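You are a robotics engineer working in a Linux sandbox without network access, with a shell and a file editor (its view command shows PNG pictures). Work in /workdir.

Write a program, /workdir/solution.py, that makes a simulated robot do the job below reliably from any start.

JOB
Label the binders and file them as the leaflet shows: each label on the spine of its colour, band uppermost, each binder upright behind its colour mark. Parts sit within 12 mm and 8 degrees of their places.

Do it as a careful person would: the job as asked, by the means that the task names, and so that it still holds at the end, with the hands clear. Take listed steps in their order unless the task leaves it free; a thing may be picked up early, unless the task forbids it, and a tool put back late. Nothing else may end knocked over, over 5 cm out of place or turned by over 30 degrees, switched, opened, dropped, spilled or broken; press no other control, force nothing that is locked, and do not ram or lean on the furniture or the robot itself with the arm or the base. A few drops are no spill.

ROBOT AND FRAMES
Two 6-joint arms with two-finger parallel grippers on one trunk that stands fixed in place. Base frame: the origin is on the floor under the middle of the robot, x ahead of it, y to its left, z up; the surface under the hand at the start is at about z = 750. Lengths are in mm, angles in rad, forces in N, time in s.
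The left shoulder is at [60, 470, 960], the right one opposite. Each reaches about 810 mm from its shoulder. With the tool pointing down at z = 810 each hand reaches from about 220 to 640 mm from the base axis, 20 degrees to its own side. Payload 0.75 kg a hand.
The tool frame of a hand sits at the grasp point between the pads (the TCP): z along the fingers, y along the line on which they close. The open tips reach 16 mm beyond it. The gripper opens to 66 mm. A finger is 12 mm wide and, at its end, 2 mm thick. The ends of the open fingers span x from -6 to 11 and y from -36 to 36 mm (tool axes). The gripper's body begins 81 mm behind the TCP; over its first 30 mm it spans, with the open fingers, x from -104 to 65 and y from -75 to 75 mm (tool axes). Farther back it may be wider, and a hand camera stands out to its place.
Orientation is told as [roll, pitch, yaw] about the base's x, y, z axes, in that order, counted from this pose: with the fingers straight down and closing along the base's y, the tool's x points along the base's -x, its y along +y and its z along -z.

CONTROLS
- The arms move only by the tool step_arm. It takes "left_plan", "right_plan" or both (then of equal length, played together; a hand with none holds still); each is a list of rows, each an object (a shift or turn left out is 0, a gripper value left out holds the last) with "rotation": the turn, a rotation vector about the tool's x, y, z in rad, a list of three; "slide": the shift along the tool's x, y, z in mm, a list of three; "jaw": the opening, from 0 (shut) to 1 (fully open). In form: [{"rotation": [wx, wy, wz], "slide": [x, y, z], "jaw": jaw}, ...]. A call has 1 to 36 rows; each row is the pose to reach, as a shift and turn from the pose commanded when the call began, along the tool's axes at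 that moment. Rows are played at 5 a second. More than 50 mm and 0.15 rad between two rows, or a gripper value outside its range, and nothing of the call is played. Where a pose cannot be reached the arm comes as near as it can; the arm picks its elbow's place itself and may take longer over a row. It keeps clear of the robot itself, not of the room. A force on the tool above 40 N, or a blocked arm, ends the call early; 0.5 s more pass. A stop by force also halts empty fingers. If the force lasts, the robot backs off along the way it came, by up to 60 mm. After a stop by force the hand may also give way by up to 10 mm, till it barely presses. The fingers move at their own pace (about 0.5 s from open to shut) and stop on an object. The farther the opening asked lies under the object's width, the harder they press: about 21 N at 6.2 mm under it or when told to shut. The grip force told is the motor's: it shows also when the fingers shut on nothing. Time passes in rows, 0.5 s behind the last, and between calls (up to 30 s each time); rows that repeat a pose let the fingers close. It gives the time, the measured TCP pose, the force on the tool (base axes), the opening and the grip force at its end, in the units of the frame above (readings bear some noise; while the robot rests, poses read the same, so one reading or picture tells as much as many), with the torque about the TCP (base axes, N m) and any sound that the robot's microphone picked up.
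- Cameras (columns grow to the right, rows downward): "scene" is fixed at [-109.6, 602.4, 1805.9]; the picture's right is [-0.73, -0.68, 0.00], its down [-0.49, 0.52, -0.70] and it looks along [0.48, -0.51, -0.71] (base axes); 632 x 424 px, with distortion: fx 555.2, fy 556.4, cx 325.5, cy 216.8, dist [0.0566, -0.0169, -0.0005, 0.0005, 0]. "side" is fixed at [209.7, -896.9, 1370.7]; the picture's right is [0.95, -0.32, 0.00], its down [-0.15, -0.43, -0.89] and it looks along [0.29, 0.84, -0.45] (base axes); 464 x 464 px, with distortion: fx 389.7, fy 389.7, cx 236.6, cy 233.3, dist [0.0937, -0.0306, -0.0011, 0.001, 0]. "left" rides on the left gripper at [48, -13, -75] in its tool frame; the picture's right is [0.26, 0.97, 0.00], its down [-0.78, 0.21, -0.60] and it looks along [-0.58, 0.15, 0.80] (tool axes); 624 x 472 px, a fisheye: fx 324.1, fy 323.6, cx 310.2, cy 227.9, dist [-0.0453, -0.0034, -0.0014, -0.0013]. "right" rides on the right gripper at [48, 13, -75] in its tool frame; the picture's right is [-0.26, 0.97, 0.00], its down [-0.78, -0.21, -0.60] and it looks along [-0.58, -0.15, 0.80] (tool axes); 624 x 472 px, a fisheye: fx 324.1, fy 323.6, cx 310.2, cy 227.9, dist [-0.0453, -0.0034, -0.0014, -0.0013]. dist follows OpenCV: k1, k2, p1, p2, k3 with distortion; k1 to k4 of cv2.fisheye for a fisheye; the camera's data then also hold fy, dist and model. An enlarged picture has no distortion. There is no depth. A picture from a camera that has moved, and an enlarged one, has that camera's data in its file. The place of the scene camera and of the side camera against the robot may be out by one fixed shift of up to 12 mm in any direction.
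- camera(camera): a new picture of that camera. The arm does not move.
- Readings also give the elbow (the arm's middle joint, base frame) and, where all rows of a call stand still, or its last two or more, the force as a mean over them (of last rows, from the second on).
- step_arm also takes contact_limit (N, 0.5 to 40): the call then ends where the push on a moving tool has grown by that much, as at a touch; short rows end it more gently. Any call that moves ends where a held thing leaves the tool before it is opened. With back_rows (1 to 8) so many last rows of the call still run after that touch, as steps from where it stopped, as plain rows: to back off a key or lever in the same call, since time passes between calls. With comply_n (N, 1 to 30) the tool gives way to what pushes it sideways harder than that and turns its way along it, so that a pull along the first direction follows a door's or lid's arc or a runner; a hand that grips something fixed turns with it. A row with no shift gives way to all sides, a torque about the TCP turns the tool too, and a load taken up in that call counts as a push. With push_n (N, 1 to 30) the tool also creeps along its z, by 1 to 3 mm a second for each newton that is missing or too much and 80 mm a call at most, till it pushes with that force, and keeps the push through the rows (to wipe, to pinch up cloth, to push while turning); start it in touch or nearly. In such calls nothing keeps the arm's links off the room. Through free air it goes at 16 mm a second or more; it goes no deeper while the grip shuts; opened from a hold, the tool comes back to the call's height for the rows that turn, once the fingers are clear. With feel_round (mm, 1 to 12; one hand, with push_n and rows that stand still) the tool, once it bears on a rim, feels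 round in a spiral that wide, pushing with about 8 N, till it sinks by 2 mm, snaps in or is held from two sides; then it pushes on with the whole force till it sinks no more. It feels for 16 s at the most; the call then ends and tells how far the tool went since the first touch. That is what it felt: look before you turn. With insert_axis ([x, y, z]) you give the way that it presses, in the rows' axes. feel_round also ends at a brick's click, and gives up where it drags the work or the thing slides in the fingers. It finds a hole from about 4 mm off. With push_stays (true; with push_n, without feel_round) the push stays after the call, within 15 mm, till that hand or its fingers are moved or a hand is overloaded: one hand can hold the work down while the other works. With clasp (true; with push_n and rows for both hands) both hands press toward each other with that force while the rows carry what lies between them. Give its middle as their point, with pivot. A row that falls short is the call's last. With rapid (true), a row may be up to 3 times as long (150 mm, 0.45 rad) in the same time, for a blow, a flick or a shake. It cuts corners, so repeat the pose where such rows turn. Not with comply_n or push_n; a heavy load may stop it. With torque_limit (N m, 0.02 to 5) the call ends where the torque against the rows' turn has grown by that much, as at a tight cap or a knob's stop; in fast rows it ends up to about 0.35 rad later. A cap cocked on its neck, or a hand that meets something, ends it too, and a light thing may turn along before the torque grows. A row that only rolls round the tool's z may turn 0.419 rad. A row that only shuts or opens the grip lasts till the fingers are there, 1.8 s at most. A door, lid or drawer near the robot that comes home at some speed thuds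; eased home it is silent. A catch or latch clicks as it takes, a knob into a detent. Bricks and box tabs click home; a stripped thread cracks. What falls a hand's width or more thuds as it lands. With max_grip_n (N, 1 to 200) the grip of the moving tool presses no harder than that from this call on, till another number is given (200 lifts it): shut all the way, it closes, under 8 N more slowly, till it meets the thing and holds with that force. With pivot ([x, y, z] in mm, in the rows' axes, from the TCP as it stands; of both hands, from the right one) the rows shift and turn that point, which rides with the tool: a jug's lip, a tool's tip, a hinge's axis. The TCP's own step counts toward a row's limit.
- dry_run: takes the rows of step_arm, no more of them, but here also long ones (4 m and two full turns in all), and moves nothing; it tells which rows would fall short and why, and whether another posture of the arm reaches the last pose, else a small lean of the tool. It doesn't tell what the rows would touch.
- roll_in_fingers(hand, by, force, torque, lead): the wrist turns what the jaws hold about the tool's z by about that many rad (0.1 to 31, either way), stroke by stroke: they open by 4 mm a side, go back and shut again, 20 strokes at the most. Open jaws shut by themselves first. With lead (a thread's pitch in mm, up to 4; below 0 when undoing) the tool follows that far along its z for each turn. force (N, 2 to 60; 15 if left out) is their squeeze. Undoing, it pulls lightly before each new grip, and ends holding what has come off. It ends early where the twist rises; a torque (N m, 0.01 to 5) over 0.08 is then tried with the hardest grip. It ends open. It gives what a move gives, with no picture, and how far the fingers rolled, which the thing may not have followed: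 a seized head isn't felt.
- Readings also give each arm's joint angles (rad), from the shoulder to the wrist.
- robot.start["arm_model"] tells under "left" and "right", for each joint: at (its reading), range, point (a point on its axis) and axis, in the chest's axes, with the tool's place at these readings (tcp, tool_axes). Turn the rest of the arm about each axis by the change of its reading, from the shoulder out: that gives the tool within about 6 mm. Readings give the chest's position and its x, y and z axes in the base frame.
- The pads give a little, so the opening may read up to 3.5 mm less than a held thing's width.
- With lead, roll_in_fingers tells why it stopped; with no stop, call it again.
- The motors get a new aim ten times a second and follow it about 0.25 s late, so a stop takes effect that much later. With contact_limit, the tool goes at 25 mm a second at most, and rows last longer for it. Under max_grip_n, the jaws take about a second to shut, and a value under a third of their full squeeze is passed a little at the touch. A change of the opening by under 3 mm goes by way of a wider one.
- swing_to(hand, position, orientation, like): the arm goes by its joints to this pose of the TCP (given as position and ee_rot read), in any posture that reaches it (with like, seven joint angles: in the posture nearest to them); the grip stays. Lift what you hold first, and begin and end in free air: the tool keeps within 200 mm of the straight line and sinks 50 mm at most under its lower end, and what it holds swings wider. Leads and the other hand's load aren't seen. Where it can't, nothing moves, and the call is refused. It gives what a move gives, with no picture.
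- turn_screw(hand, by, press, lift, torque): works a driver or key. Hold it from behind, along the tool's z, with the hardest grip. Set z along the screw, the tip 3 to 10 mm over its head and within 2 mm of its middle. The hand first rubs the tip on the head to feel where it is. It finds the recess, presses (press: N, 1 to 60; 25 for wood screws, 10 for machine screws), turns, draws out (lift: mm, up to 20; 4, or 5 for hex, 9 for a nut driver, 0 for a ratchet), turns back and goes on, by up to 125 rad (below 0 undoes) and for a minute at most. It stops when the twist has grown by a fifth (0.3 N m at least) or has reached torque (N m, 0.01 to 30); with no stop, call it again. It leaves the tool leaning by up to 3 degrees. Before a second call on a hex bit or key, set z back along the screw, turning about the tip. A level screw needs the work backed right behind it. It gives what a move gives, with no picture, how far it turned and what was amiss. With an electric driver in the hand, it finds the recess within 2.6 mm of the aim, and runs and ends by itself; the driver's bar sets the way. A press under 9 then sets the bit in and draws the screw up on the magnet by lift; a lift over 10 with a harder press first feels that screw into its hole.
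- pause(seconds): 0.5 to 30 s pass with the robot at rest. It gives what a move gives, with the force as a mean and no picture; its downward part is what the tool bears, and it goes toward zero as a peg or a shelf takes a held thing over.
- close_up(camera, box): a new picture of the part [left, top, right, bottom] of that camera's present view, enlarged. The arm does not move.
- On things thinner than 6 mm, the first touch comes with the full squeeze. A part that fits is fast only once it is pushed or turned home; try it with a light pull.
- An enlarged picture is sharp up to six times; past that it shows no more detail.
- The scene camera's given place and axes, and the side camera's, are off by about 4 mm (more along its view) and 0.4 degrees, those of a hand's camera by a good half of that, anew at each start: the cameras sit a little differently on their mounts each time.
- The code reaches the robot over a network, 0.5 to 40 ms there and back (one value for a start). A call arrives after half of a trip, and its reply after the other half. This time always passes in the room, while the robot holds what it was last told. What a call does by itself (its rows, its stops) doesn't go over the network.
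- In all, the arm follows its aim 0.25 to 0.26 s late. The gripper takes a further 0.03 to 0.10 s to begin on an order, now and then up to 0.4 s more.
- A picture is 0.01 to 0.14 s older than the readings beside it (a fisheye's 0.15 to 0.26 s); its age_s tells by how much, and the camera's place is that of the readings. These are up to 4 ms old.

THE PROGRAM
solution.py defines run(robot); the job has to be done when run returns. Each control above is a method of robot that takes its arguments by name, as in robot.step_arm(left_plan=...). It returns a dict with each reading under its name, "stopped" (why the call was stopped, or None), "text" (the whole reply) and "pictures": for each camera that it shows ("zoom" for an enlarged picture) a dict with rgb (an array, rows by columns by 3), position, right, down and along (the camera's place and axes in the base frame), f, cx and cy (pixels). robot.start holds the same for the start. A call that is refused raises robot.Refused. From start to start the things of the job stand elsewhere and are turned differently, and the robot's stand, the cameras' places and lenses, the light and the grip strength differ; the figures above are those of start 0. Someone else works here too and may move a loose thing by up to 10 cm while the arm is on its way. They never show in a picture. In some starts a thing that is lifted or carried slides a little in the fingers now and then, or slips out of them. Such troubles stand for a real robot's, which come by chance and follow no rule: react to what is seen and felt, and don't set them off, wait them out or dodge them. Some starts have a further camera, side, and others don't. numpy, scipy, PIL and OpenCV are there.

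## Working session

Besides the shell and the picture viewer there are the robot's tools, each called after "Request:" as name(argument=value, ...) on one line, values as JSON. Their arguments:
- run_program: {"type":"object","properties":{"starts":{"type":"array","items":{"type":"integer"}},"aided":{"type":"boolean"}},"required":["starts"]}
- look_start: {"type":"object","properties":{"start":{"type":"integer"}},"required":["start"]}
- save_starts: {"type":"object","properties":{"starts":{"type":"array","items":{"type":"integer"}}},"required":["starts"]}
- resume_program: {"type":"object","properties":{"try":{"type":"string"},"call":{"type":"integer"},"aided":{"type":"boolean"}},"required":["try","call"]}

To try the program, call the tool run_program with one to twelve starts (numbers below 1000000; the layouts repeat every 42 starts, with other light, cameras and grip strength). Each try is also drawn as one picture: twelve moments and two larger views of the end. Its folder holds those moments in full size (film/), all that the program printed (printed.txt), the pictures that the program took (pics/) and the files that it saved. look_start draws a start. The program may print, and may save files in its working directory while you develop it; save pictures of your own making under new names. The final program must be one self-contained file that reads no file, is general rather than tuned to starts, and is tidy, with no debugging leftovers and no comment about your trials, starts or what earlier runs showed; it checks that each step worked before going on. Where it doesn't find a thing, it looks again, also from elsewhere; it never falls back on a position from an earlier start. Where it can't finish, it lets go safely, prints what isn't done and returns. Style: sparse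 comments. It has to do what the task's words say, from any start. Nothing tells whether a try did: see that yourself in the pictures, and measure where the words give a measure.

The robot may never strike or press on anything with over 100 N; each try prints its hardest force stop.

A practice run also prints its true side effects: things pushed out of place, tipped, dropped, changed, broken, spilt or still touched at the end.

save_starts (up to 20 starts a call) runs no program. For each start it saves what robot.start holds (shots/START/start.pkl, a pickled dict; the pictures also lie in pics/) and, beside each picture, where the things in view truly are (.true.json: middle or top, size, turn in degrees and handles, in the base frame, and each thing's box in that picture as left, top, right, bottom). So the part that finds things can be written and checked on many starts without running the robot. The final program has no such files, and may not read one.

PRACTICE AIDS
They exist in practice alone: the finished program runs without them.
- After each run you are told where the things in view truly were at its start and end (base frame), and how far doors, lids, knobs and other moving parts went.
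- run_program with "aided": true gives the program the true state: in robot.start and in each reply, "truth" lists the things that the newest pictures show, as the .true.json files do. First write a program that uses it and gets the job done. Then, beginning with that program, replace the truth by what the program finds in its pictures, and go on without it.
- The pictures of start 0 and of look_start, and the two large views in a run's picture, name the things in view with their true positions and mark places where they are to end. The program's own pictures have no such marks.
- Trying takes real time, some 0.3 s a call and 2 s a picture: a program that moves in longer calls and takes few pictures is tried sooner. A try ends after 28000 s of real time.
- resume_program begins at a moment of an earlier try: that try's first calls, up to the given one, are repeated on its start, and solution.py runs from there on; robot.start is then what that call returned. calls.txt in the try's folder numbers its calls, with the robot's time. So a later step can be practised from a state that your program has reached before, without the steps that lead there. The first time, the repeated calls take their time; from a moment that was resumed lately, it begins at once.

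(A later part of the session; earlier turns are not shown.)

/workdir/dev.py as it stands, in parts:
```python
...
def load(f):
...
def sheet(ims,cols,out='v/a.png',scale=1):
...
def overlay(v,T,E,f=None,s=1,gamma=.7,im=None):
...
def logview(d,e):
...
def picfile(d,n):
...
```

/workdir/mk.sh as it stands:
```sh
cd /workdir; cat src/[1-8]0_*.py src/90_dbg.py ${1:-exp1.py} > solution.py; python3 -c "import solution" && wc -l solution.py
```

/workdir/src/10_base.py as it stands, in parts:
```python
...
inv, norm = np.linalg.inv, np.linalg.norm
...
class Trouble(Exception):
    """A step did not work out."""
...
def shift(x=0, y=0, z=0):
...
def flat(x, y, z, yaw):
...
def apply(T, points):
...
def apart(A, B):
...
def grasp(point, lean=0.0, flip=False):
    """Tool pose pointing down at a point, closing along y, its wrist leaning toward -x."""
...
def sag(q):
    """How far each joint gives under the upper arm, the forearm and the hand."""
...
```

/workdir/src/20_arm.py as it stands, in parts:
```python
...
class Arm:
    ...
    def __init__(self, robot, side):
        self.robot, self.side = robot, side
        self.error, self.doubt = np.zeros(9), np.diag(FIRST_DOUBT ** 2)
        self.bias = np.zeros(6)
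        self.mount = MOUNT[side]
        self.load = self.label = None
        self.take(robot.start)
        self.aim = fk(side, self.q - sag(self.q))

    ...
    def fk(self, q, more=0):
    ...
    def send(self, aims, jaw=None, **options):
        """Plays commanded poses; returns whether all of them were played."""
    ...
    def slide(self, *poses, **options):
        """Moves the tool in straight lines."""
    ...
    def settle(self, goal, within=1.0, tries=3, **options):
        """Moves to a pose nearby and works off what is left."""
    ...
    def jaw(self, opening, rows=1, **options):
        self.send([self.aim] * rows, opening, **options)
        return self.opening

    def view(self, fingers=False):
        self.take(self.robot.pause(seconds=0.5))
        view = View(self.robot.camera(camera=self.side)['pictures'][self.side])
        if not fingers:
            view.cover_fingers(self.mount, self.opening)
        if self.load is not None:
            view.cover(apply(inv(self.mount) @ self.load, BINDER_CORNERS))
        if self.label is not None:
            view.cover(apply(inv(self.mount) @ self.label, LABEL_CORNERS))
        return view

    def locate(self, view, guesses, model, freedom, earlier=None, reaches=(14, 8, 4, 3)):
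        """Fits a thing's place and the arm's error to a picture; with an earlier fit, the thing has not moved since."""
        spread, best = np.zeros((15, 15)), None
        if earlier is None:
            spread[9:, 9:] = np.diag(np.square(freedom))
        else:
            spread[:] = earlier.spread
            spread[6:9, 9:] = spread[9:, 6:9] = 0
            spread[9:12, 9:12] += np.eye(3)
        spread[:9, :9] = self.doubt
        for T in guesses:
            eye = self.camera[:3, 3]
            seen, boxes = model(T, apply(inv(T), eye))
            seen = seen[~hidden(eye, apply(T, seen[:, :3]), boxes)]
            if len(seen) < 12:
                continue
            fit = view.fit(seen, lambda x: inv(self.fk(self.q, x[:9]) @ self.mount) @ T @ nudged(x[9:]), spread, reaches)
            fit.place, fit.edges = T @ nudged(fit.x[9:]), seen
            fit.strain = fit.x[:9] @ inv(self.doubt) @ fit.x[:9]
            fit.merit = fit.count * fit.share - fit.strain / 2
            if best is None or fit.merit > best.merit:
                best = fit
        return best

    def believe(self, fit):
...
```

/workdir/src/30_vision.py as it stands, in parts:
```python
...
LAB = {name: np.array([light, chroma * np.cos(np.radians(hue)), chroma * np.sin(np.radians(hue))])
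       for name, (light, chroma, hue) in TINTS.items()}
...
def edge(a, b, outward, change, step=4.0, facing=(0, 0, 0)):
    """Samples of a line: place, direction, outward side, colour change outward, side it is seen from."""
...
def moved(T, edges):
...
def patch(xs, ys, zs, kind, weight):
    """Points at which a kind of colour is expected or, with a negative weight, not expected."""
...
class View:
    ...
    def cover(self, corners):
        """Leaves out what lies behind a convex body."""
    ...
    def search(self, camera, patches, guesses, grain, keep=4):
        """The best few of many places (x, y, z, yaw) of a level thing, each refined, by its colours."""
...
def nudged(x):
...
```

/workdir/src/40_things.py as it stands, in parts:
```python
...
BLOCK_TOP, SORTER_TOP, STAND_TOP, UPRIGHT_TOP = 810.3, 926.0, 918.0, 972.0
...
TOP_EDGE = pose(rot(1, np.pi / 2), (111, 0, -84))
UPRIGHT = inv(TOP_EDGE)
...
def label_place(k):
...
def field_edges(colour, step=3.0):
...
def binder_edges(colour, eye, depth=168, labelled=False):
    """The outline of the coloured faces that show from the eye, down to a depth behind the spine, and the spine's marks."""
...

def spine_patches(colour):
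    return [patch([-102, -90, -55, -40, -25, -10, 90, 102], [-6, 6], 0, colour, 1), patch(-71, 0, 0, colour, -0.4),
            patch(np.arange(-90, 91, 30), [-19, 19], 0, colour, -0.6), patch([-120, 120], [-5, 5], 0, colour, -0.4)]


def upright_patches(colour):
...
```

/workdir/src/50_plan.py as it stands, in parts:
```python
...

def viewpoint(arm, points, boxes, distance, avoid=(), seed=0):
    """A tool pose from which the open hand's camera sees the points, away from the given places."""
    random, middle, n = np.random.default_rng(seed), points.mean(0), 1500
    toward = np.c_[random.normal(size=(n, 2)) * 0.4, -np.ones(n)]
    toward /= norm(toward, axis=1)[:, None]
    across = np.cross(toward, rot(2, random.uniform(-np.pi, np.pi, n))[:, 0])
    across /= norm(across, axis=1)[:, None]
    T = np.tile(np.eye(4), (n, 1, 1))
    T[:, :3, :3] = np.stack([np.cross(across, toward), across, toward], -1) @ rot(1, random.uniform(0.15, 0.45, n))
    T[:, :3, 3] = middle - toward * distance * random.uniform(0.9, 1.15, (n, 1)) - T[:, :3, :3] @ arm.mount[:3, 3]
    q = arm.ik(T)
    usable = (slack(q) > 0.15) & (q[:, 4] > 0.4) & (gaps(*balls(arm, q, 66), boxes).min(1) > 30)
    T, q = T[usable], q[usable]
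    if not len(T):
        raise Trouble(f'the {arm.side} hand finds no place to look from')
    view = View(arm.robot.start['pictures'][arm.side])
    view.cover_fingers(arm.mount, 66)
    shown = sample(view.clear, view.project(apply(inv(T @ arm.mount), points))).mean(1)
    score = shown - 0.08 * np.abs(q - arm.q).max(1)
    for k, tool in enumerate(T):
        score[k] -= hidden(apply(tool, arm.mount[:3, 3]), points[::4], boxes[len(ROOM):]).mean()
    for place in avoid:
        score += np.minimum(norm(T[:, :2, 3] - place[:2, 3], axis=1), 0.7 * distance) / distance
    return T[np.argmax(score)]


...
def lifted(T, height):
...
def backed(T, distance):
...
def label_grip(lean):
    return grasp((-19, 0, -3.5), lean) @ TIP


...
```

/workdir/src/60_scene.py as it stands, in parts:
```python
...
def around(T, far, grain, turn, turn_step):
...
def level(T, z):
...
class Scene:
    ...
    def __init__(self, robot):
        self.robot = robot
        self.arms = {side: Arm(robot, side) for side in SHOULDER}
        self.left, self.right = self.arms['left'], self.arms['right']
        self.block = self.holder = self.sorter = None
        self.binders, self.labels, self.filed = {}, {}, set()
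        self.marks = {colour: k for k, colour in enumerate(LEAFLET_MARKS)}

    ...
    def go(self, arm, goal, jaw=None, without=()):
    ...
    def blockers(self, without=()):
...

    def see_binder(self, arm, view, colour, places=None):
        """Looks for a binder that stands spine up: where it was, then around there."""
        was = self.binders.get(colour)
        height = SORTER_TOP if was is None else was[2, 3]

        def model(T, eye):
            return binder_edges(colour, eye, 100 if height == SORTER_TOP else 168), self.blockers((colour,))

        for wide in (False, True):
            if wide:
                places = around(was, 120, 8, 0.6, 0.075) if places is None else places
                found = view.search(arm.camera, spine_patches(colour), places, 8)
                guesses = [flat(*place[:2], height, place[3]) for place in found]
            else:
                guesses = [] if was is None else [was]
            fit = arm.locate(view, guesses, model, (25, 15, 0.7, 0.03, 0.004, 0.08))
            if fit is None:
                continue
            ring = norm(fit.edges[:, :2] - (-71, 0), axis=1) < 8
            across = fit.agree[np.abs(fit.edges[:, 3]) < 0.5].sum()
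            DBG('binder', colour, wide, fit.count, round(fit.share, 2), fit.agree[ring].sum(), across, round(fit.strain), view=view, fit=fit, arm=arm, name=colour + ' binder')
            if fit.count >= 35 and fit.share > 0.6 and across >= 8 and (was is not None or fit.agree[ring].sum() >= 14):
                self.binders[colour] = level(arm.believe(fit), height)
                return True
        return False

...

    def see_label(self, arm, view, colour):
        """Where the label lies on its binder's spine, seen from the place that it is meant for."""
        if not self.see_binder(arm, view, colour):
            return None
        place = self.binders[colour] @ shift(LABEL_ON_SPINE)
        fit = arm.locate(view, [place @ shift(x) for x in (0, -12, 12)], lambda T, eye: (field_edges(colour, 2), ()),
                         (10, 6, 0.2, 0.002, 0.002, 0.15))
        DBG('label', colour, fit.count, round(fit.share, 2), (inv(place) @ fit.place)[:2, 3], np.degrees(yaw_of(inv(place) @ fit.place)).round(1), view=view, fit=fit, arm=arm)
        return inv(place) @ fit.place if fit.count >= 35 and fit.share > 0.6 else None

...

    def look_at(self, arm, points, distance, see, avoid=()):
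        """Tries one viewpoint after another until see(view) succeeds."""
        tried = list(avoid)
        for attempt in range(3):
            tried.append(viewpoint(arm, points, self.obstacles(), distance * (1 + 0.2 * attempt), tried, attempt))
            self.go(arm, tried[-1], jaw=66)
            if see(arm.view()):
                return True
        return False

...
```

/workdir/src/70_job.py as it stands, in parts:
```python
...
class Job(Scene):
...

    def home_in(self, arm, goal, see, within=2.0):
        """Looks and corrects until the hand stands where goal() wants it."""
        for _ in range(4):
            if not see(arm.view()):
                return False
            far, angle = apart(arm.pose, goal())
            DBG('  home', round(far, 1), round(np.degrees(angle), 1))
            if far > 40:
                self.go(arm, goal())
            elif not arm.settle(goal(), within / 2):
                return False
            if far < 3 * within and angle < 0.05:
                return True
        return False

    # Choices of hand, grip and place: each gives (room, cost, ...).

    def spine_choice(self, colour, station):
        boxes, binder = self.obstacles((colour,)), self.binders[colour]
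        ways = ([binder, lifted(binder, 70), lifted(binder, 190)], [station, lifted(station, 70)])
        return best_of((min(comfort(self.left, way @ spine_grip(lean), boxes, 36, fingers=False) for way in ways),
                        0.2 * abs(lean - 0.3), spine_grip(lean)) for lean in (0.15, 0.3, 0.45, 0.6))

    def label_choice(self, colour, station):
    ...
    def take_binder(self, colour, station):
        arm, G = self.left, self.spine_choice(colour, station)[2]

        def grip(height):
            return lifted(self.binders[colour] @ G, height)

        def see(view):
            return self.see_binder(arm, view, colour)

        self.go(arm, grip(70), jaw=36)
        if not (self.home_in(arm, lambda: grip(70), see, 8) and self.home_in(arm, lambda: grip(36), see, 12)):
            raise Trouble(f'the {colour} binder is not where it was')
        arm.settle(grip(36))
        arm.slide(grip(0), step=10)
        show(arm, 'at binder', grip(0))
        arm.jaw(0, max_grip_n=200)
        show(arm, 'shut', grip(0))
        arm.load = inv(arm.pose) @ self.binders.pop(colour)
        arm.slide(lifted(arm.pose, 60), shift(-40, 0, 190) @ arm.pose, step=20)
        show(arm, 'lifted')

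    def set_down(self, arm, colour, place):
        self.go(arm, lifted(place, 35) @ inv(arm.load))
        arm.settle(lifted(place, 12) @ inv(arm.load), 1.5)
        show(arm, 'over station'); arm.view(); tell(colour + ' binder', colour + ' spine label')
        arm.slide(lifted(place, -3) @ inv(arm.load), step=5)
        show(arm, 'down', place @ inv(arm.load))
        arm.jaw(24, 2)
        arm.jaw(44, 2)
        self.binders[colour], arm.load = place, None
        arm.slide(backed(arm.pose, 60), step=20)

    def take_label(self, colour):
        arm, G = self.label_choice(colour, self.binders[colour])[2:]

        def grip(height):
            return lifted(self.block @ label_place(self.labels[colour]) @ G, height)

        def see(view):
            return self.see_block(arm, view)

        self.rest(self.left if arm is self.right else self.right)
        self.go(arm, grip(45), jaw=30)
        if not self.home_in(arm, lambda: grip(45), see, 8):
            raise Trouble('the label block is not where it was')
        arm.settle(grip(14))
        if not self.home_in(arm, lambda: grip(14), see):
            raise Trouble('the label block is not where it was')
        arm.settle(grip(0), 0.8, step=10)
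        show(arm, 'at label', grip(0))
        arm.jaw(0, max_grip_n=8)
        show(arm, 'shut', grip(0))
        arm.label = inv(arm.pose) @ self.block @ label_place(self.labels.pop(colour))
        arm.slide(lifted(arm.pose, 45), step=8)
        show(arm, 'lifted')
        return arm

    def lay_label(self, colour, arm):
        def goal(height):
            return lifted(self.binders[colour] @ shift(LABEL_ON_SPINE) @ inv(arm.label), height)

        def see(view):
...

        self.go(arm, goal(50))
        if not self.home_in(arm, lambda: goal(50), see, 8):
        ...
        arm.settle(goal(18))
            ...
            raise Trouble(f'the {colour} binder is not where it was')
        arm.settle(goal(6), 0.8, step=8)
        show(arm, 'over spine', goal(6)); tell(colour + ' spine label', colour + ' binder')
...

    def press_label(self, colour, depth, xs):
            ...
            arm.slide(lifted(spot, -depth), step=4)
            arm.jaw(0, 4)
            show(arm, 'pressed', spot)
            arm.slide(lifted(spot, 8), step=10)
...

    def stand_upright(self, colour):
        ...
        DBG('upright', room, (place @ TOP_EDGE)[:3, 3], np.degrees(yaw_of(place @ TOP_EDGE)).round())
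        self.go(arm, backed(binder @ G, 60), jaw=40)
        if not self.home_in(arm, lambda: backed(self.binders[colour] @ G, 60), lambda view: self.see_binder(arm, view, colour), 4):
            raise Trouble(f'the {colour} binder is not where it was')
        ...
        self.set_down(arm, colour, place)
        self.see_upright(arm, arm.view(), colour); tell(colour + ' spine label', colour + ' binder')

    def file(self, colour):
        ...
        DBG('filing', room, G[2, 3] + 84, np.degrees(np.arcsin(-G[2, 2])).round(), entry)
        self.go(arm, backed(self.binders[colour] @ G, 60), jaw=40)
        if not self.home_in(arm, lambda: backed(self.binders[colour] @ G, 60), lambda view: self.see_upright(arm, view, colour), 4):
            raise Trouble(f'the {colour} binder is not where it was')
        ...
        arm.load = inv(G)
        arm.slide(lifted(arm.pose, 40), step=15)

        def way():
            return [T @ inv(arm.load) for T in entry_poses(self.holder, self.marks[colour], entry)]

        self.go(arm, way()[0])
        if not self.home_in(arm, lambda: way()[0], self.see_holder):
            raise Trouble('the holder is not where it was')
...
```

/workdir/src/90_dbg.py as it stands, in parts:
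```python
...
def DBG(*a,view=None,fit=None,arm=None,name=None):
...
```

```bash
cd /workdir; tail -n 4 runs/023_start7/dbg.txt runs/023_start20/dbg.txt; grep -v '^  home\|^block\|^mount' runs/023_start16/dbg.txt | tail -n 48
cat >> dev.py <<'E'
def fitview(d,e,s=1):
    v=logview(d,e)
    class F: shown=e['shown']; agree=e['agree']
    x=e['x'] if len(e['x'])==15 else np.zeros(15)
    T=fk(e['side'],e['q']+e['error'][:6]+x[:6]); T[:3,3]=fk(e['side'],e['q'])[:3,3]+e['error'][6:]+x[6:9]
    im=overlay(v,inv(T@e['mount'])@e['place'],e['edges'],F,s)
    cv2.putText(im,f"{d.split('start')[1]} #{e['n']} "+' '.join(str(t) for t in e['tag'][:5]),(5,15),0,.5,(255,255,255),1); return im
def fits(*specs,cols=2,scale=1):
    """specs: (run, start, call numbers or negative log indices)"""
    ims=[]
    for r,s,*ns in specs:
        d=glob.glob(f'/workdir/runs/{r:03d}_start{s}*')[0] if not os.path.exists(f'/workdir/runs/{r:03d}_start{s}') else f'/workdir/runs/{r:03d}_start{s}'
        L=pickle.load(open(d+'/log.pkl','rb'))
        for n in ns:
            es=[L[n]] if n<0 else [e for e in L if e['n']==n][:1]
            ims+= [fitview(d,e) for e in es] or [cv2.imread(picfile(d,n))]
    sheet(ims,cols,scale=scale)
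E
python3 -c "
exec(open('dev.py').read()); fits((23,7,-2),(23,20,-2),(23,16,-2,-3))"
```

```text
==> runs/023_start7/dbg.txt <==
shut r 81.7 [ 493. -104.  819.] e [-1.2 -1.3 -3.6] 0.4 F [-1.1 -0.9  2.1] o 17.5 6.8   
lifted r 84.0 [ 492.4 -104.1  857.5]  F [ 1.1  2.5 -4.5] o 17.5 6.5   
binder orange False 28 0.48 0 10 0 | err [ 4.2 -0.8] 0.7 #72
binder orange True 35 0.76 0 0 0 | err [  0.5 -36.7] 0.1 #72

==> runs/023_start20/dbg.txt <==
shut r 90.8 [489.3 -15.2 818.3] e [-2.  -0.4 -4.2] 0.7 F [-2.1 -2.3  1.5] o 17.6 8.6   
lifted r 92.9 [488.3 -17.1 854.6]  F [-0.7 -0.9 -3.6] o 17.6 8.6   
binder red False 19 0.31 0 0 0 | err [ 0.7 -4.9] 1.1 #76
binder red True 37 0.79 0 0 0 | err [ -2.2 -39.7] 0.6 #76
binder blue True 145 0.77 32 71 0 | err [-1.5 -2.7] 0.2 #32
binder yellow True 20 0.13 7 11 0 | err [18.  29.1] 42.4 #32
binder green True 152 0.81 29 81 0 | err [-1.4 -2.1] -0.1 #32
binder purple True 106 1.0 32 49 0 | err [-0.3 -3.1] 0.1 #32
binder orange True 167 0.97 31 94 0 | err [-1.6 -2.7] 0.0 #32
binder yellow True 160 0.97 32 36 0 | err [-2.2 -3.9] -0.0 #35
===== red station 0.6847615612155394 [250. -60.] -95.0 
binder red False 83 0.99 0 44 0 | err [-2.3 -3.9] 0.1 #39
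binder red False 68 0.81 0 29 0 | err [-2.8 -4. ] 0.0 #41
at binder l 49.1 [431.1 239.7 919.2] e [ 2.8 -1.3  0.5] 0.1 F [ 1.6 -0.3  3.2] o 36.1 0.0   
shut l 50.0 [431.1 240.  918.8] e [ 2.8 -1.   0.1] 0.2 F [0.6 0.3 4.2] o 21.6 24.8   
lifted l 52.7 [ 393.4  241.  1105. ]  F [ 0.   0.2 -6.9] o 21.6 24.9   
over station l 60.2 [248.9 -61.1 921.1]  F [  5.3 -13.4  -2.8] o 21.6 25.1   
   true ('red binder', [252.0, -56.0, 846.0], 175.0, 90) ('red spine label', [565.0, 6.0, 810.0], -104.0, 0) 
down l 62.7 [249.1 -61.6 911.2] e [0.2 0.2 0.4] 0.6 F [-1.7  2.9  0.7] o 21.6 25.1   
binder red False 115 0.97 0 52 0 | err [-3.  -3.4] 0.0 #59
at label l 81.0 [537.6   6.8 821. ] e [-0.4 -1.  -0.3] 0.4 F [-10.3  12.7   2.3] o 29.9 0.0   
shut l 82.7 [540.7   7.7 822.1] e [ 2.7 -0.1  0.8] 0.4 F [-4.7  6.2  1.9] o 17.9 7.5   
lifted l 84.8 [540.6   7.9 859.1]  F [-0.7  0.1 -4.1] o 17.9 7.5   
binder red False 65 0.93 0 40 0 | err [-1.6 -2.1] 0.2 #80
binder red False 51 1.0 0 30 0 | err [-1.3 -2.1] 0.2 #85
over spine l 96.8 [250.4 -75.5 936.9] e [-0.5 -0.8  1.1] 0.3 F [ 2.1 -3.9  7.5] o 17.9 7.6   
   true ('red spine label', [251.0, -95.0, 936.0], 175.0, 0) ('red binder', [253.0, -56.0, 834.0], 175.0, 90) 
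binder red False 57 0.62 0 24 0 | err [-2.1 -2.7] 0.2 #95
label red 56 1.0 [-0.1  0.3] 0.1  #95
   true ('red spine label', [249.0, -95.0, 918.0], 175.0, 0) ('red binder', [253.0, -57.0, 834.0], 175.0, 90) 
binder red False 175 1.0 32 68 0 | err [ 0.8 -0.5] -0.2 #99
label red 56 1.0 [-0.6  0.1] 0.3  #99
pressed r 115.0 [254.9 -69.2 934.2] e [2.4 3.2 0.9] 1.6 F [-0.7 -4.1 21.8] o 0.0 19.7   
pressed r 121.1 [253.2 -91.2 934.3] e [2.4 1.1 1. ] 1.7 F [-0.5 -1.7 22.8] o 0.0 19.5   
pressed r 127.7 [ 251.6 -109.9  934.3] e [2.6 2.3 1. ] 1.8 F [-0.2 -2.9 24.3] o 0.0 19.7   
binder red False 176 1.0 32 68 0 | err [ 0.6 -0. ] 0.4 #120
label red 56 1.0 [-0.6  0.1] 0.2  #120
   true ('red spine label', [249.0, -93.0, 918.0], 175.0, 0) ('red binder', [253.0, -55.0, 834.0], 174.0, 90) 
upright 1.0 [ 310. -152.  972.] -40.0 
binder red False 134 0.79 0 97 1 | err [-0.6  6.4] 0.4 #123
at top r 142.8 [ 241.9 -146.   882.1] e [-0.9 -0.2 -2.6] 0.4 F [-2.6 -3.9  2.1] o 39.6 0.2   
tipped r 147.2 [255.3  18.7 988. ]  F [ -4.1 -11.2  -4.2] o 21.6 24.8   
   true ('red spine label', [260.0, 84.0, 974.0], 175.0, 48) ('red binder', [257.0, 48.0, 889.0], 175.0, 43) 
over station r 154.7 [ 272.8 -122.2  968.2]  F [ 3.9  8.5 -2.3] o 21.6 24.7   
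   true ('red binder', [305.0, -151.0, 873.0], -130.0, 1) ('red spine label', [241.0, -97.0, 913.0], -130.0, 89) 
down r 157.3 [ 273.2 -122.7  957.2] e [ 0.1 -0.6 -0.7] 0.5 F [0.3 1.7 5.6] o 21.6 25.2   
upright red False 143 0.91 1 [ 310.  -154.3  860.9]  #143
   true ('red spine label', [241.0, -95.0, 899.0], -130.0, 90) ('red binder', [306.0, -149.0, 861.0], -130.0, 0) 
filing 1.0 -3.700000000000003 0.0 [(-98, 95), (-80, 50)] 
upright red False 136 0.68 0 [ 354.4 -191.3  860.9]  #146
upright red False 64 0.44 0 [ 361.5 -197.3  860.9]  #149
upright red True 7 0.04 0 [ 484.  -231.2  861. ]  #149
```

View /workdir/v/a.png

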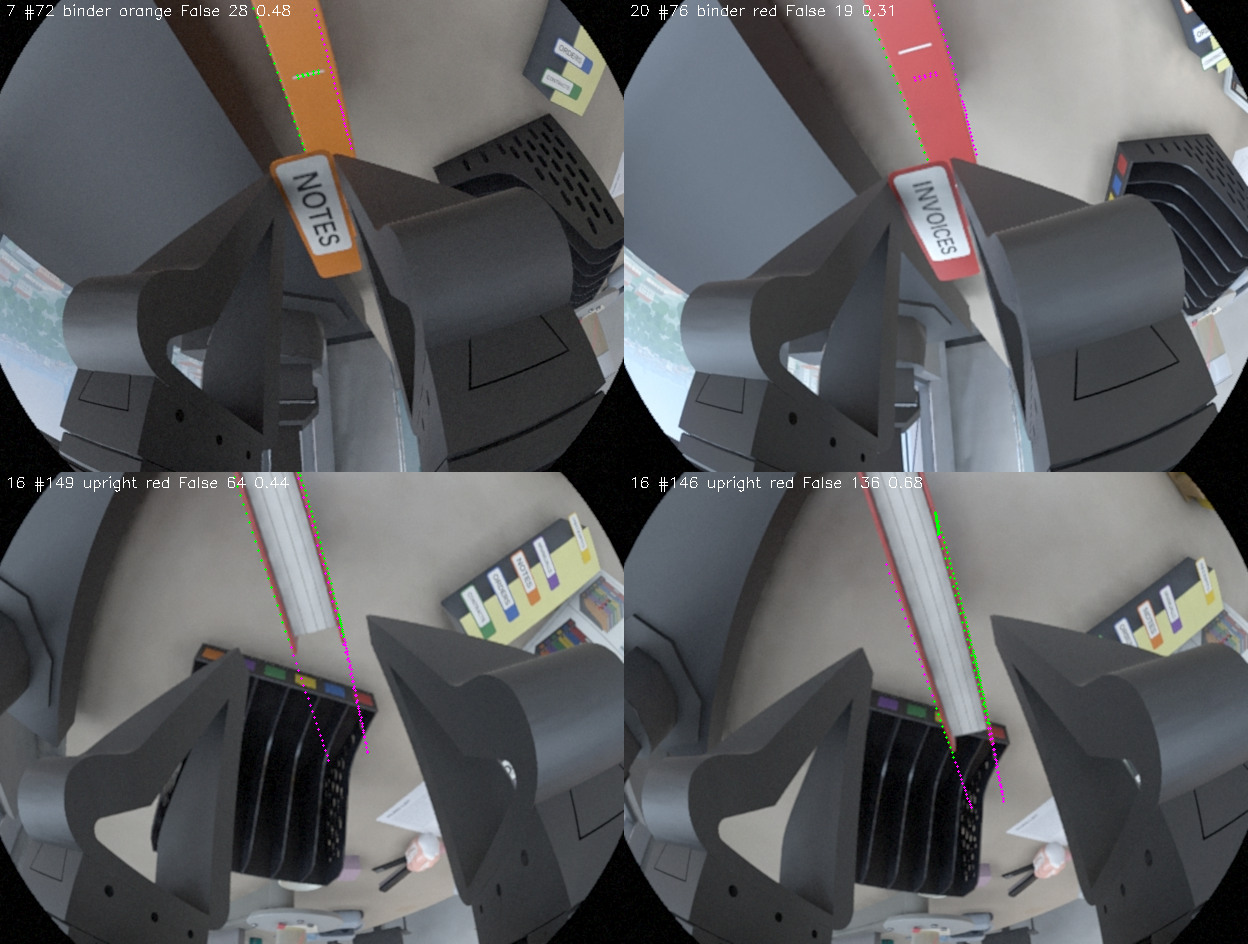

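```bash
cd /workdir; grep -v 'True 1[0-9][0-9]' runs/023_start20/dbg.txt | cut -c1-150; tail -n 14 runs/023_start7/dbg.txt; python3 - <<'E'
exec(open('dev.py').read())
for s in (20,7,16):
  L=pickle.load(open(f'runs/023_start{s}/log.pkl','rb'))
  for e in L:
    if e['side']=='right' and e['tag'][0]!='label': print(s,e['n'],e['tag'][0],e['q'].round(2)*57.3,(e['error']+e['x'][:9])*np.r_[[1000]*6,1,1,1])
E
```

```text
mount left [ 0.9  0.4 -0.7] 0.7 
mount right [ 1.6 -2.1 -2.3] 0.55 
mount right [ 1.5 -2.2 -2.2] 0.88 
block True 410 1.0 1 | err [1.9 9.6] 1.8 #14
block False 415 1.0 5 | err [-1.7  9.2] 1.1 #17
error right [-10.9   0.1   0.1  79.2   9.1  16.6   1.9   1.1   3.5] 20.685182571708026 
block False 397 0.96 5 | err [-4.9 13.8] 1.5 #20
error right [-11.5   1.1   1.1  84.8   7.7  16.    2.7  -2.1  -1. ] 11.19009516704885 
holder True 559 0.88 1 | err [5.4 5.9] 1.5 #23
holder False 533 0.86 6 | err [-1.1  2.1] 0.7 #26
block False 126 0.3 2 | err [-6.9  0.5] 2.1 #29
block True 415 1.0 1 | err [-1.1 -8.2] -1.1 #29
block False 377 0.91 2 | err [ 1.3 -3.8] 0.2 #32
error left [-1.5 -0.9 -0.9 27.  32.6 -0.  -0.7 -0.6  1.6] 13.48956805772044 
binder yellow True 93 0.89 32 26 0 | err [-1.5 -4.7] -0.5 #35
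===== red station 0.7507206434873643 [280. -60.] -95.0 
binder red False 80 0.96 0 42 0 | err [-2.1 -2.5] -0.5 #39
  home 4.9 0.3 
binder red False 80 0.95 0 41 0 | err [-2.  -2.5] -0.5 #42
  home 36.3 0.2 
binder red False 83 0.97 0 42 0 | err [-1.8 -2.5] -0.5 #45
  home 1.1 0.1 
at binder l 59.1 [463.3 251.9 919. ] e [ 1.  -0.1  0.3] 0.1 F [1.6 0.8 3.3] o 36.0 0.0   
shut l 60.0 [463.3 252.  918.6] e [ 1.   0.  -0.1] 0.2 F [ 2.6 -1.   5.6] o 21.4 32.8   
lifted l 62.8 [ 423.4  254.3 1103.5]  F [ 0.9  0.6 -6.4] o 21.4 33.1   
over station l 67.7 [280.4 -59.8 921.7]  F [ 0.2 -1.3  2.1] o 21.4 32.9   
   true ('red binder', [283.0, -55.0, 845.0], 175.0, 90) ('red spine label', [510.0, -14.0, 810.0], -67.0, 0) 
down l 69.9 [281.1 -61.  909.6] e [ 0.7 -1.  -1. ] 0.4 F [ 4.3 -7.3  8.9] o 21.4 32.4   
binder red False 126 0.96 7 56 0 | err [-3.6 -4.7] 0.0 #59
block False 114 0.36 2 | err [ 7.4 -2.5] 0.9 #63
block True 291 0.91 4 | err [-0.5  6.6] 1.0 #63
  home 6.4 1.3 
block False 219 0.91 0 | err [-0.8  6.5] 0.9 #70
  home 0.5 0.6 
at label r 89.3 [491.1 -14.6 822.6] e [-0.2  0.2  0.1] 0.1 F [0.5 0.8 2.6] o 30.1 0.1   
shut r 90.8 [489.3 -15.2 818.3] e [-2.  -0.4 -4.2] 0.7 F [-2.1 -2.3  1.5] o 17.6 8.6   
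lifted r 92.9 [488.3 -17.1 854.6]  F [-0.7 -0.9 -3.6] o 17.6 8.6   
binder red False 19 0.31 0 0 0 | err [ 0.7 -4.9] 1.1 #76
binder red True 37 0.79 0 0 0 | err [ -2.2 -39.7] 0.6 #76
lifted l 51.8 [ 450.3  279.  1102.6]  F [ 0.6 -0.6 -6. ] o 21.4 25.8   
over station l 59.3 [249.7 -59.3 918.9]  F [ 1.2 -4.4 -5.8] o 21.4 26.2   
   true ('orange binder', [249.0, -62.0, 839.0], 174.0, 89) ('orange spine label', [509.0, -110.0, 810.0], -116.0, 0) 
down l 62.1 [251.5 -61.3 914.8] e [ 1.3 -1.7  4.3] 1.0 F [ 2.3 -4.8  7. ] o 21.6 26.4   
binder orange False 111 0.94 3 24 1 | err [-0.1  0.3] 1.0 #56
block False 296 0.91 0 | err [ 2.3 -1. ] 0.0 #60
  home 5.7 1.0 
block False 214 0.91 0 | err [ 2.3 -0.8] 0.1 #66
  home 0.4 0.2 
at label r 80.0 [ 493.5 -102.5  822.4] e [-0.7  0.2 -0.2] 0.1 F [0.2 0.5 2.8] o 30.0 0.0   
shut r 81.7 [ 493. -104.  819.] e [-1.2 -1.3 -3.6] 0.4 F [-1.1 -0.9  2.1] o 17.5 6.8   
lifted r 84.0 [ 492.4 -104.1  857.5]  F [ 1.1  2.5 -4.5] o 17.5 6.5   
binder orange False 28 0.48 0 10 0 | err [ 4.2 -0.8] 0.7 #72
binder orange True 35 0.76 0 0 0 | err [  0.5 -36.7] 0.1 #72
20 14 block [52.7 14.9 62.5 -3.4 96.3 29.2] [-1.4  1.5  1.5 57.1  7.9 17.6  0.2 -0.1  0.2]
20 17 block [22.3 38.4 44.1 26.4 92.8 17.2] [-10.9   0.1   0.1  79.2   9.1  16.6   1.9   1.1   3.5]
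20 20 block [ 71.6  51.6  46.4 -66.5  89.4 -69.3] [-11.5   1.1   1.1  84.8   7.7  16.    2.7  -2.1  -1. ]
20 23 holder [ 18.3  -8.6  69.3  -8.6 107.7  14.9] [-12.5   0.6   0.6  79.9   6.5  15.8   2.2  -1.7   0.7]
20 26 holder [-29.8  26.4  68.2  39.  101.4  12. ] [-11.7   2.9   2.9  73.6  13.7  24.8   1.9  -1.5   5.7]
20 63 block [ 49.9  51.6  46.4 -11.5  67.   26.4] [-12.1   3.4   3.4  66.   21.8  22.6   1.2  -1.    6.4]
20 63 block [ 49.9  51.6  46.4 -11.5  67.   26.4] [-11.1   2.6   2.6  65.    9.7  23.5   1.2  -1.   -1.2]
20 70 block [ 49.9  55.   45.3 -10.9  64.7  25.8] [-11.1   2.5   2.5  62.5   7.4  23.5   1.1  -0.9  -1.2]
20 76 binder [ 64.7  28.1  67.6  -8.6  98.  157.6] [-11.3   2.5   2.5  62.6   7.6  23.7   0.7  -0.7  -0.9]
20 76 binder [ 64.7  28.1  67.6  -8.6  98.  157.6] [-12.3   2.4   2.4  62.9   8.   24.8   0.8  -0.7   0.2]
7 14 block [52.7 14.9 63.  -3.4 95.7 29.2] [ -0.7  -3.1  -3.1  10.7 -16.1  10.2   0.   -0.    1. ]
7 17 block [11.5 22.9 80.2 40.1 72.2 39.5] [ -5.2  -2.1  -2.1  25.4 -23.   18.5   1.9  -0.3   1.8]
7 20 holder [ 15.5  -6.9  67.   -4.6 110.6  13.2] [ -5.8  -1.4  -1.4  24.8 -21.   17.9   1.8  -0.4   2.6]
7 23 holder [-19.5  30.9  54.4  30.4 116.3  -0. ] [ -3.4  -0.1  -0.1  19.2 -15.9  28.6   1.6  -0.6   1.8]
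7 60 block [ 45.8  46.4  55.  -16.   74.5  73.9] [ -3.1  -0.3  -0.3  16.7 -19.2  29.5   1.1  -0.3  -0.1]
7 66 block [ 45.8  48.7  57.3 -16.   70.5  74.5] [ -3.1  -0.5  -0.5  14.2 -20.5  29.6   1.   -0.3  -0.1]
7 72 binder [ 66.5  26.9  69.9  -5.2  99.1 159.9] [ -3.   -0.5  -0.5  14.4 -20.5  29.3   0.7  -0.2  -0.1]
7 72 binder [ 66.5  26.9  69.9  -5.2  99.1 159.9] [ -4.8  -0.5  -0.5  14.5 -19.2  31.9   0.6  -0.3   0.2]
16 14 block [52.7 14.9 63.  -3.4 96.3 29.2] [  0.1  -2.2  -2.2  16.1 -11.3   0.6  -0.1  -0.1   0.9]
16 17 block [ 21.8  51.6  19.5  29.2 104.3  24.1] [-3.1 -2.  -2.   8.8 -6.7 33.3  0.1  0.9  1.6]
16 20 holder [ 14.3  -7.4  68.2  -3.4 108.9  10.9] [-0.7 -1.5 -1.5 18.5 -6.1 36.   0.2  0.5  2.8]
16 23 holder [-37.8  11.5  92.3  33.8 104.9 -30.4] [ 3.3  0.4  0.4  7.3 -7.2 52.8  0.2  0.2  1.1]
16 99 binder [ 63.6  12.6  86.5  -0.6  80.8 -24.1] [  3.8   0.3   0.3  10.5 -10.8  54.1   0.1   0.1   0.6]
16 120 binder [ 63.6  13.2  85.4  -0.6  81.9 -24.6] [  4.    0.3   0.3  12.4 -11.5  54.2   0.1   0.1   0.2]
16 123 binder [ 32.7 -10.9 150.7  91.1  40.7  48.7] [ 3.5 -0.3 -0.3  9.6 -7.  52.2  0.1 -0.   2.7]
16 143 upright [ 77.4  20.1  80.8 -31.5  96.3 115.7] [ 3.4  0.1  0.1  4.3 -4.7 51.9  0.1  0.   3.5]
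16 146 upright [51.   8.6 87.7 -0.  84.2 88.2] [ 3.2  0.2  0.2  2.6 -3.  52.3 -0.4  0.4  3.5]
16 149 upright [42.4  9.2 86.5 -0.  84.2 79.6] [ 3.5  0.1  0.1  5.3 -2.  53.4 -0.4  0.4  4.2]
16 149 upright [42.4  9.2 86.5 -0.  84.2 79.6] [ 2.2  0.3  0.3  3.1 -2.4 53.5 -0.6  0.3  3.4]
```

```bash
cd /workdir; python3 - <<'E'
s=open('src/20_arm.py').read()
s=s.replace("""        self.send([self.aim] * rows, opening, **options)
        return self.opening
""","""        \"\"\"Moves the fingers while the motors just hold the arm where it is.\"\"\"
        self.send([fk(self.side, self.q - sag(self.q) - self.bias / 2)] * rows, opening, **options)
        return self.opening
""")
s=s.replace("""        if self.label is not None:
            view.cover(""","""        if self.label is not None:
            self.see_held_label(view)
            view.cover(""")
s=s.replace("""    def locate(self""","""    def see_held_label(self, view):
        fit = view.fit(field_edges(self.colour, 2), lambda x: inv(self.mount) @ self.label @ nudged(x),
                       np.diag(np.square([4, 1.5, 4, 0.04, 0.15, 0.05])), (24, 12, 6, 3))
        DBG('held label', fit.count, round(fit.share, 2), fit.x[:3], np.degrees(fit.x[3:]))
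        if fit.count >= 25 and fit.share > 0.6:
            self.label = self.label @ nudged(fit.x)

    def locate(self""")
s=s.replace("self.load = self.label = None","self.load = self.label = self.colour = None")
open('src/20_arm.py','w').write(s)

s=open('src/50_plan.py').read()
s=s.replace("def viewpoint(arm, points, boxes, distance, avoid=(), seed=0):","def viewpoint(arm, points, boxes, distance, avoid, seed, slant):")
s=s.replace("""    toward = np.c_[random.normal(size=(n, 2)) * 0.4, -np.ones(n)]
""","""    toward = np.c_[random.normal(size=(n, 2)) * (0.4 - 0.3 * norm(slant)), -np.ones(n)] + random.choice([-1, 1], (n, 1)) * slant
""")
s=s.replace("grasp((-19, 0, -3.5), lean)","grasp((-19, 0, -4.5), lean)")
open('src/50_plan.py','w').write(s)

s=open('src/40_things.py').read()
s=s.replace('''def spine_patches(''','''def upright_edges(colour, eye):
    """An upright binder, from the middle of its top: the outline, and the pages between the covers."""
    rims = [edge((-80, y, 0), (80, y, 0), -np.sign(y) * Y, LAB['white'] - LAB[colour]) for y in (-9, 9) if abs(eye[1]) < 30]
    return np.vstack([moved(UPRIGHT, binder_edges(colour, apply(TOP_EDGE, eye), labelled=True))] + rims)


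def spine_patches(''')
open('src/40_things.py','w').write(s)

s=open('src/60_scene.py').read()
a=s.index('    def see_binder'); b=s.index('    def see_label')
s=s[:a]+'''    def guesses(self, arm, view, name, was, patches, places, grain=8, keep=4):
        """Where a level thing may be, and by how much that may be out: as it was, near there, and by a search."""
        if was is not None:
            if self.seen_by.get(name) is arm:
                yield [was], 4
            yield [was @ shift(x) for x in (0, -11, 11)], 20
        if places is None:
            places = around(was, 128, grain, 0.6, grain / 110)
        yield [flat(*place[:2], places[0, 2], place[3]) for place in view.search(arm.camera, patches, places, grain, keep)], 21

    def see_binder(self, arm, view, colour, places=None):
        """Looks for a binder that stands spine up."""
        was = self.binders.get(colour)
        height = SORTER_TOP if was is None else was[2, 3]

        def model(T, eye):
            return binder_edges(colour, eye, 100 if height == SORTER_TOP else 168), self.blockers((colour,))

        for guesses, doubt in self.guesses(arm, view, colour, was, spine_patches(colour), places):
            fit = arm.locate(view, guesses, model, (doubt, doubt, 0.7, 0.03, 0.004, doubt / 250))
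            if fit is None:
                continue
            ring = norm(fit.edges[:, :2] - (-71, 0), axis=1) < 8
            across = fit.agree[np.abs(fit.edges[:, 3]) < 0.5].sum()
            DBG('binder', colour, doubt, fit.count, round(fit.share, 2), fit.agree[ring].sum(), across, round(fit.strain), view=view, fit=fit, arm=arm, name=colour + ' binder')
            if fit.count >= 35 and fit.share > 0.6 and across >= 8 and (was is not None or fit.agree[ring].sum() >= 14):
                self.binders[colour], self.seen_by[colour] = level(arm.believe(fit), height), arm
                return True
        return False

    def see_upright(self, view, colour, anywhere=False):
        """Looks for a binder that stands upright on the table."""
        arm = self.right

        def model(T, eye):
            return upright_edges(colour, eye), self.blockers((colour,))

        for guesses, doubt in self.guesses(arm, view, colour, self.binders[colour] @ TOP_EDGE, upright_patches(colour), None):
            fit = arm.locate(view, guesses, model, (doubt, doubt, 0.7, 0.004, 0.004, doubt / 250))
            if fit is not None:
                DBG('upright', colour, doubt, fit.count, round(fit.share, 2), round(fit.strain), fit.place[:2, 3], view=view, fit=fit, arm=arm)
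            if fit is not None and fit.count >= 45 and fit.share > 0.6:
                self.binders[colour], self.seen_by[colour] = level(arm.believe(fit), UPRIGHT_TOP) @ UPRIGHT, arm
                return True
            if not anywhere:
                break
        return False

    def look_at_upright(self, colour):
        top = self.binders[colour] @ TOP_EDGE
        points = apply(top, patch([-95, -30, 30, 95], [-14, 14], [5, -110, -215], '', 0)[0])
        return self.look_at(self.right, points, 300, lambda view: self.see_upright(view, colour, True), slant=0.7 * top[:3, 1])

'''+s[b:]
s=s.replace("self.binders, self.labels, self.filed = {}, {}, set()","self.binders, self.labels, self.seen_by, self.filed = {}, {}, {}, set()")
s=s.replace("def look_at(self, arm, points, distance, see, avoid=()):","def look_at(self, arm, points, distance, see, avoid=(), slant=(0, 0, 0)):")
s=s.replace("tried, attempt))","tried, attempt, slant))")
open('src/60_scene.py','w').write(s)

s=open('src/70_job.py').read()
a=s.index('    def home_in'); b=s.index('    # Choices')
s=s[:a]+'''    def home_in(self, arm, goal, see, jaw=None, abreast=True, within=1.0):
        """Looks and corrects until the hand stands where goal() wants it; abreast puts the camera in the grip's plane."""
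        aside = shift(y=-arm.mount[1, 3] * abreast)
        for _ in range(4):
            self.go(arm, goal() @ aside, jaw)
            if not see(arm.view()):
                return False
            far, angle = apart(arm.pose, goal() @ aside)
            DBG('  home', round(far, 1), round(np.degrees(angle), 1))
            if far < 12 and angle < 0.06:
                return arm.settle(goal(), within)
        return False

'''+s[b:]
a=s.index("        self.go(arm, grip(70), jaw=36)"); b=s.index("        arm.slide(grip(0), step=10)")
s=s[:a]+'''        if not self.home_in(arm, lambda: grip(45), see, 36):
            raise Trouble(f'the {colour} binder is not where it was')
'''+s[b:]
a=s.index("        self.go(arm, grip(45), jaw=30)"); b=s.index("        arm.settle(grip(0), 0.8, step=10)")
s=s[:a]+'''        if not self.home_in(arm, lambda: grip(30), see, 30, False, 2):
            raise Trouble('the label block is not where it was')
'''+s[b:]
a=s.index("        self.go(arm, goal(50))"); b=s.index("        arm.settle(goal(6), 0.8, step=8)")
s=s[:a]+'''        if not self.home_in(arm, lambda: goal(35), see, within=2):
            raise Trouble(f'the {colour} binder is not where it was')
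'''+s[b:]
s=s.replace("goal(6)","goal(7)")
s=s.replace("        arm.label = inv(arm.pose) @ self.block @ label_place(self.labels.pop(colour))","        arm.label, arm.colour = inv(arm.pose) @ self.block @ label_place(self.labels.pop(colour)), colour")
s=s.replace("        self.binders[colour], arm.load = place, None\n","        self.binders[colour], self.seen_by[colour], arm.load = place, arm, None\n")
s=s.replace("""        self.go(arm, backed(binder @ G, 60), jaw=40)
""","").replace("self.see_binder(arm, view, colour), 4):","self.see_binder(arm, view, colour), 40, within=2):")
s=s.replace("""        self.go(arm, backed(self.binders[colour] @ G, 60), jaw=40)
""","").replace("lambda view: self.see_upright(arm, view, colour), 4):","lambda view: self.see_upright(view, colour), 40, within=2):")
s=s.replace("self.see_upright(arm, arm.view(), colour);","self.look_at_upright(colour);")
s=s.replace("""        self.go(arm, way()[0])
        if not self.home_in(arm, lambda: way()[0], self.see_holder):""","""        if not self.home_in(arm, lambda: way()[0], self.see_holder, abreast=False):""")
s=s.replace("""        arm.slide(lifted(arm.pose, 40), step=15)

""","""        arm.slide(lifted(arm.pose, 40), step=15)
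        arm.view()

""")
s=s.replace("            arm.jaw(0, 4)\n","            arm.send([arm.aim] * 4)\n")
open('src/70_job.py','w').write(s)
E
bash mk.sh
```

```text
1347 solution.py
```

Request:
run_program(starts=[7,20,16], aided=true)

```text
start 7: the program crashed; ended at 231 s after 198 calls; force stops 0; side effects: none; picture: runs/024_start7/film.png
truly, at the start (base frame, mm): binder holder middle [453.0, -390.0, 845.0], turned -75.0 degrees; red binder middle [499.0, 235.0, 842.0], turned -83.0 degrees; red spine label middle [541.0, -46.0, 810.0], turned -116.0 degrees; blue binder middle [484.0, 366.0, 842.0], turned -83.0 degrees; blue spine label middle [493.0, -142.0, 810.0], turned -116.0 degrees; yellow binder middle [510.0, 147.0, 842.0], turned -83.0 degrees; yellow spine label middle [557.0, -13.0, 810.0], turned -116.0 degrees; green binder middle [489.0, 322.0, 842.0], turned -83.0 degrees; green spine label middle [477.0, -175.0, 810.0], turned -116.0 degrees; purple binder middle [504.0, 191.0, 842.0], turned -83.0 degrees; purple spine label middle [525.0, -78.0, 810.0], turned -116.0 degrees; orange binder middle [494.0, 278.0, 842.0], turned -83.0 degrees; orange spine label middle [509.0, -110.0, 810.0], turned -116.0 degrees; slotted sorter middle [497.0, 256.0, 775.0], turned -83.0 degrees; label block middle [540.0, -105.0, 780.0], turned -116.0 degrees; leaflet middle [709.0, -4.0, 889.0], turned -95.0 degrees
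truly, at the end (base frame, mm): binder holder middle [454.0, -390.0, 845.0], turned -74.0 degrees; red binder middle [500.0, 235.0, 842.0], turned -83.0 degrees; red spine label middle [541.0, -46.0, 810.0], turned -116.0 degrees; blue binder middle [484.0, 366.0, 842.0], turned -83.0 degrees; blue spine label middle [493.0, -142.0, 810.0], turned -116.0 degrees; yellow binder middle [552.0, 152.0, 842.0], turned -83.0 degrees; yellow spine label middle [557.0, -13.0, 810.0], turned -116.0 degrees; green binder middle [489.0, 322.0, 842.0], turned -83.0 degrees; green spine label middle [477.0, -175.0, 810.0], turned -116.0 degrees; purple binder middle [346.0, -113.0, 761.0], turned -6.0 degrees; purple spine label middle [426.0, -159.0, 767.0], turned -100.0 degrees; orange binder middle [482.0, -478.0, 867.0], turned -74.0 degrees; orange spine label middle [401.0, -502.0, 904.0], turned -74.0 degrees; label block middle [540.0, -105.0, 780.0], turned -116.0 degrees
Traceback (most recent call last):
  File "solution.py", line 1345, in run
    A=S.take_label(c); S.lay_label(c,A); S.press_label(c,depth,xs)
                                         ~~~~~~~~~~~~~^^^^^^^^^^^^
  File "solution.py", line 1242, in press_label
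    place = self.binders[colour] @ shift(LABEL_ON_SPINE) @ off
            ~~~~~~~~~~~~~~~~~~~~~~~~~~~~~~~~~~~~~~~~~~~~~^~~~~
ValueError: matmul: Input operand 1 does not have enough dimensions (has 0, gufunc core with signature (n?,k),(k,m?)->(n?,m?) requires 1)

start 20: the program crashed; ended at 132 s after 106 calls; force stops 0; side effects: none; picture: runs/024_start20/film.png
truly, at the start (base frame, mm): binder holder middle [536.0, -417.0, 845.0], turned -98.0 degrees; red binder middle [465.0, 254.0, 842.0], turned -115.0 degrees; red spine label middle [510.0, -14.0, 810.0], turned -67.0 degrees; blue binder middle [521.0, 374.0, 842.0], turned -115.0 degrees; blue spine label middle [553.0, -113.0, 810.0], turned -67.0 degrees; yellow binder middle [427.0, 175.0, 842.0], turned -115.0 degrees; yellow spine label middle [496.0, 20.0, 810.0], turned -67.0 degrees; green binder middle [502.0, 334.0, 842.0], turned -115.0 degrees; green spine label middle [567.0, -146.0, 810.0], turned -67.0 degrees; purple binder middle [446.0, 214.0, 842.0], turned -115.0 degrees; purple spine label middle [525.0, -47.0, 810.0], turned -67.0 degrees; orange binder middle [483.0, 294.0, 842.0], turned -115.0 degrees; orange spine label middle [539.0, -80.0, 810.0], turned -67.0 degrees; slotted sorter middle [474.0, 274.0, 775.0], turned -115.0 degrees; label block middle [555.0, -53.0, 780.0], turned -67.0 degrees; leaflet middle [710.0, -61.0, 889.0], turned -91.0 degrees
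truly, at the end (base frame, mm): binder holder middle [536.0, -417.0, 845.0], turned -98.0 degrees; red binder middle [282.0, -55.0, 834.0], turned 174.0 degrees; red spine label middle [277.0, -95.0, 918.0], turned 174.0 degrees; blue binder middle [521.0, 374.0, 842.0], turned -115.0 degrees; blue spine label middle [553.0, -113.0, 810.0], turned -67.0 degrees; yellow binder middle [427.0, 175.0, 842.0], turned -115.0 degrees; yellow spine label middle [496.0, 19.0, 810.0], turned -67.0 degrees; green binder middle [502.0, 334.0, 842.0], turned -115.0 degrees; green spine label middle [567.0, -146.0, 810.0], turned -67.0 degrees; purple binder middle [446.0, 214.0, 842.0], turned -115.0 degrees; purple spine label middle [525.0, -47.0, 810.0], turned -67.0 degrees; orange binder middle [483.0, 294.0, 842.0], turned -115.0 degrees; orange spine label middle [539.0, -80.0, 810.0], turned -67.0 degrees; label block middle [555.0, -53.0, 780.0], turned -67.0 degrees; lower shell middle [460.0, 553.0, 760.0], turned -90.0 degrees
Traceback (most recent call last):
  File "solution.py", line 1346, in run
    S.stand_upright(c); S.file(c)
    ~~~~~~~~~~~~~~~^^^
  File "solution.py", line 1261, in stand_upright
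    raise Trouble(f'the {colour} binder is not where it was')
<run_path>.Trouble: the red binder is not where it was

start 16: the program crashed; ended at 419 s after 352 calls; force stops 0; side effects: none; picture: runs/024_start16/film.png
truly, at the start (base frame, mm): binder holder middle [455.0, -419.0, 845.0], turned -165.0 degrees; red binder middle [432.0, 245.0, 842.0], turned -92.0 degrees; red spine label middle [565.0, 6.0, 810.0], turned -104.0 degrees; blue binder middle [437.0, 377.0, 842.0], turned -92.0 degrees; blue spine label middle [540.0, -99.0, 810.0], turned -104.0 degrees; yellow binder middle [429.0, 157.0, 842.0], turned -92.0 degrees; yellow spine label middle [574.0, 41.0, 810.0], turned -104.0 degrees; green binder middle [435.0, 333.0, 842.0], turned -92.0 degrees; green spine label middle [531.0, -134.0, 810.0], turned -104.0 degrees; purple binder middle [430.0, 201.0, 842.0], turned -92.0 degrees; purple spine label middle [557.0, -29.0, 810.0], turned -104.0 degrees; orange binder middle [434.0, 289.0, 842.0], turned -92.0 degrees; orange spine label middle [548.0, -64.0, 810.0], turned -104.0 degrees; slotted sorter middle [433.0, 267.0, 775.0], turned -92.0 degrees; label block middle [577.0, -53.0, 780.0], turned -104.0 degrees; leaflet middle [721.0, -98.0, 889.0], turned -92.0 degrees
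truly, at the end (base frame, mm): binder holder middle [455.0, -419.0, 845.0], turned -165.0 degrees; red binder middle [543.0, -394.0, 867.0], turned -165.0 degrees; red spine label middle [528.0, -311.0, 908.0], turned -165.0 degrees; blue binder middle [506.0, -405.0, 867.0], turned -165.0 degrees; blue spine label middle [484.0, -324.0, 905.0], turned -165.0 degrees; yellow binder middle [395.0, -126.0, 796.0], turned 141.0 degrees; yellow spine label middle [381.0, -37.0, 772.0], turned 141.0 degrees; green binder middle [435.0, 333.0, 842.0], turned -92.0 degrees; green spine label middle [531.0, -134.0, 810.0], turned -104.0 degrees; purple binder middle [430.0, 201.0, 842.0], turned -92.0 degrees; purple spine label middle [557.0, -29.0, 810.0], turned -104.0 degrees; orange binder middle [434.0, 289.0, 842.0], turned -92.0 degrees; orange spine label middle [548.0, -64.0, 810.0], turned -104.0 degrees; label block middle [577.0, -53.0, 780.0], turned -104.0 degrees; slotted sorter middle [433.0, 267.0, 775.0], turned -92.0 degrees
Traceback (most recent call last):
  File "solution.py", line 1346, in run
    S.stand_upright(c); S.file(c)
                        ~~~~~~^^^
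  File "solution.py", line 1291, in file
    if not self.home_in(arm, lambda: way()[0], self.see_holder, abreast=False):
           ~~~~~~~~~~~~^^^^^^^^^^^^^^^^^^^^^^^^^^^^^^^^^^^^^^^^^^^^^^^^^^^^^^^
  File "solution.py", line 1095, in home_in
    self.go(arm, goal() @ aside, jaw)
    ~~~~~~~^^^^^^^^^^^^^^^^^^^^^^^^^^
  File "solution.py", line 871, in go
    raise Trouble(f'the {arm.side} arm was stopped: {arm.reply["stopped"]}')
<run_path>.Trouble: the right arm was stopped: stopped in row 8 (right hand): the held thing left the tool; the commanded pose is now the measured one
```

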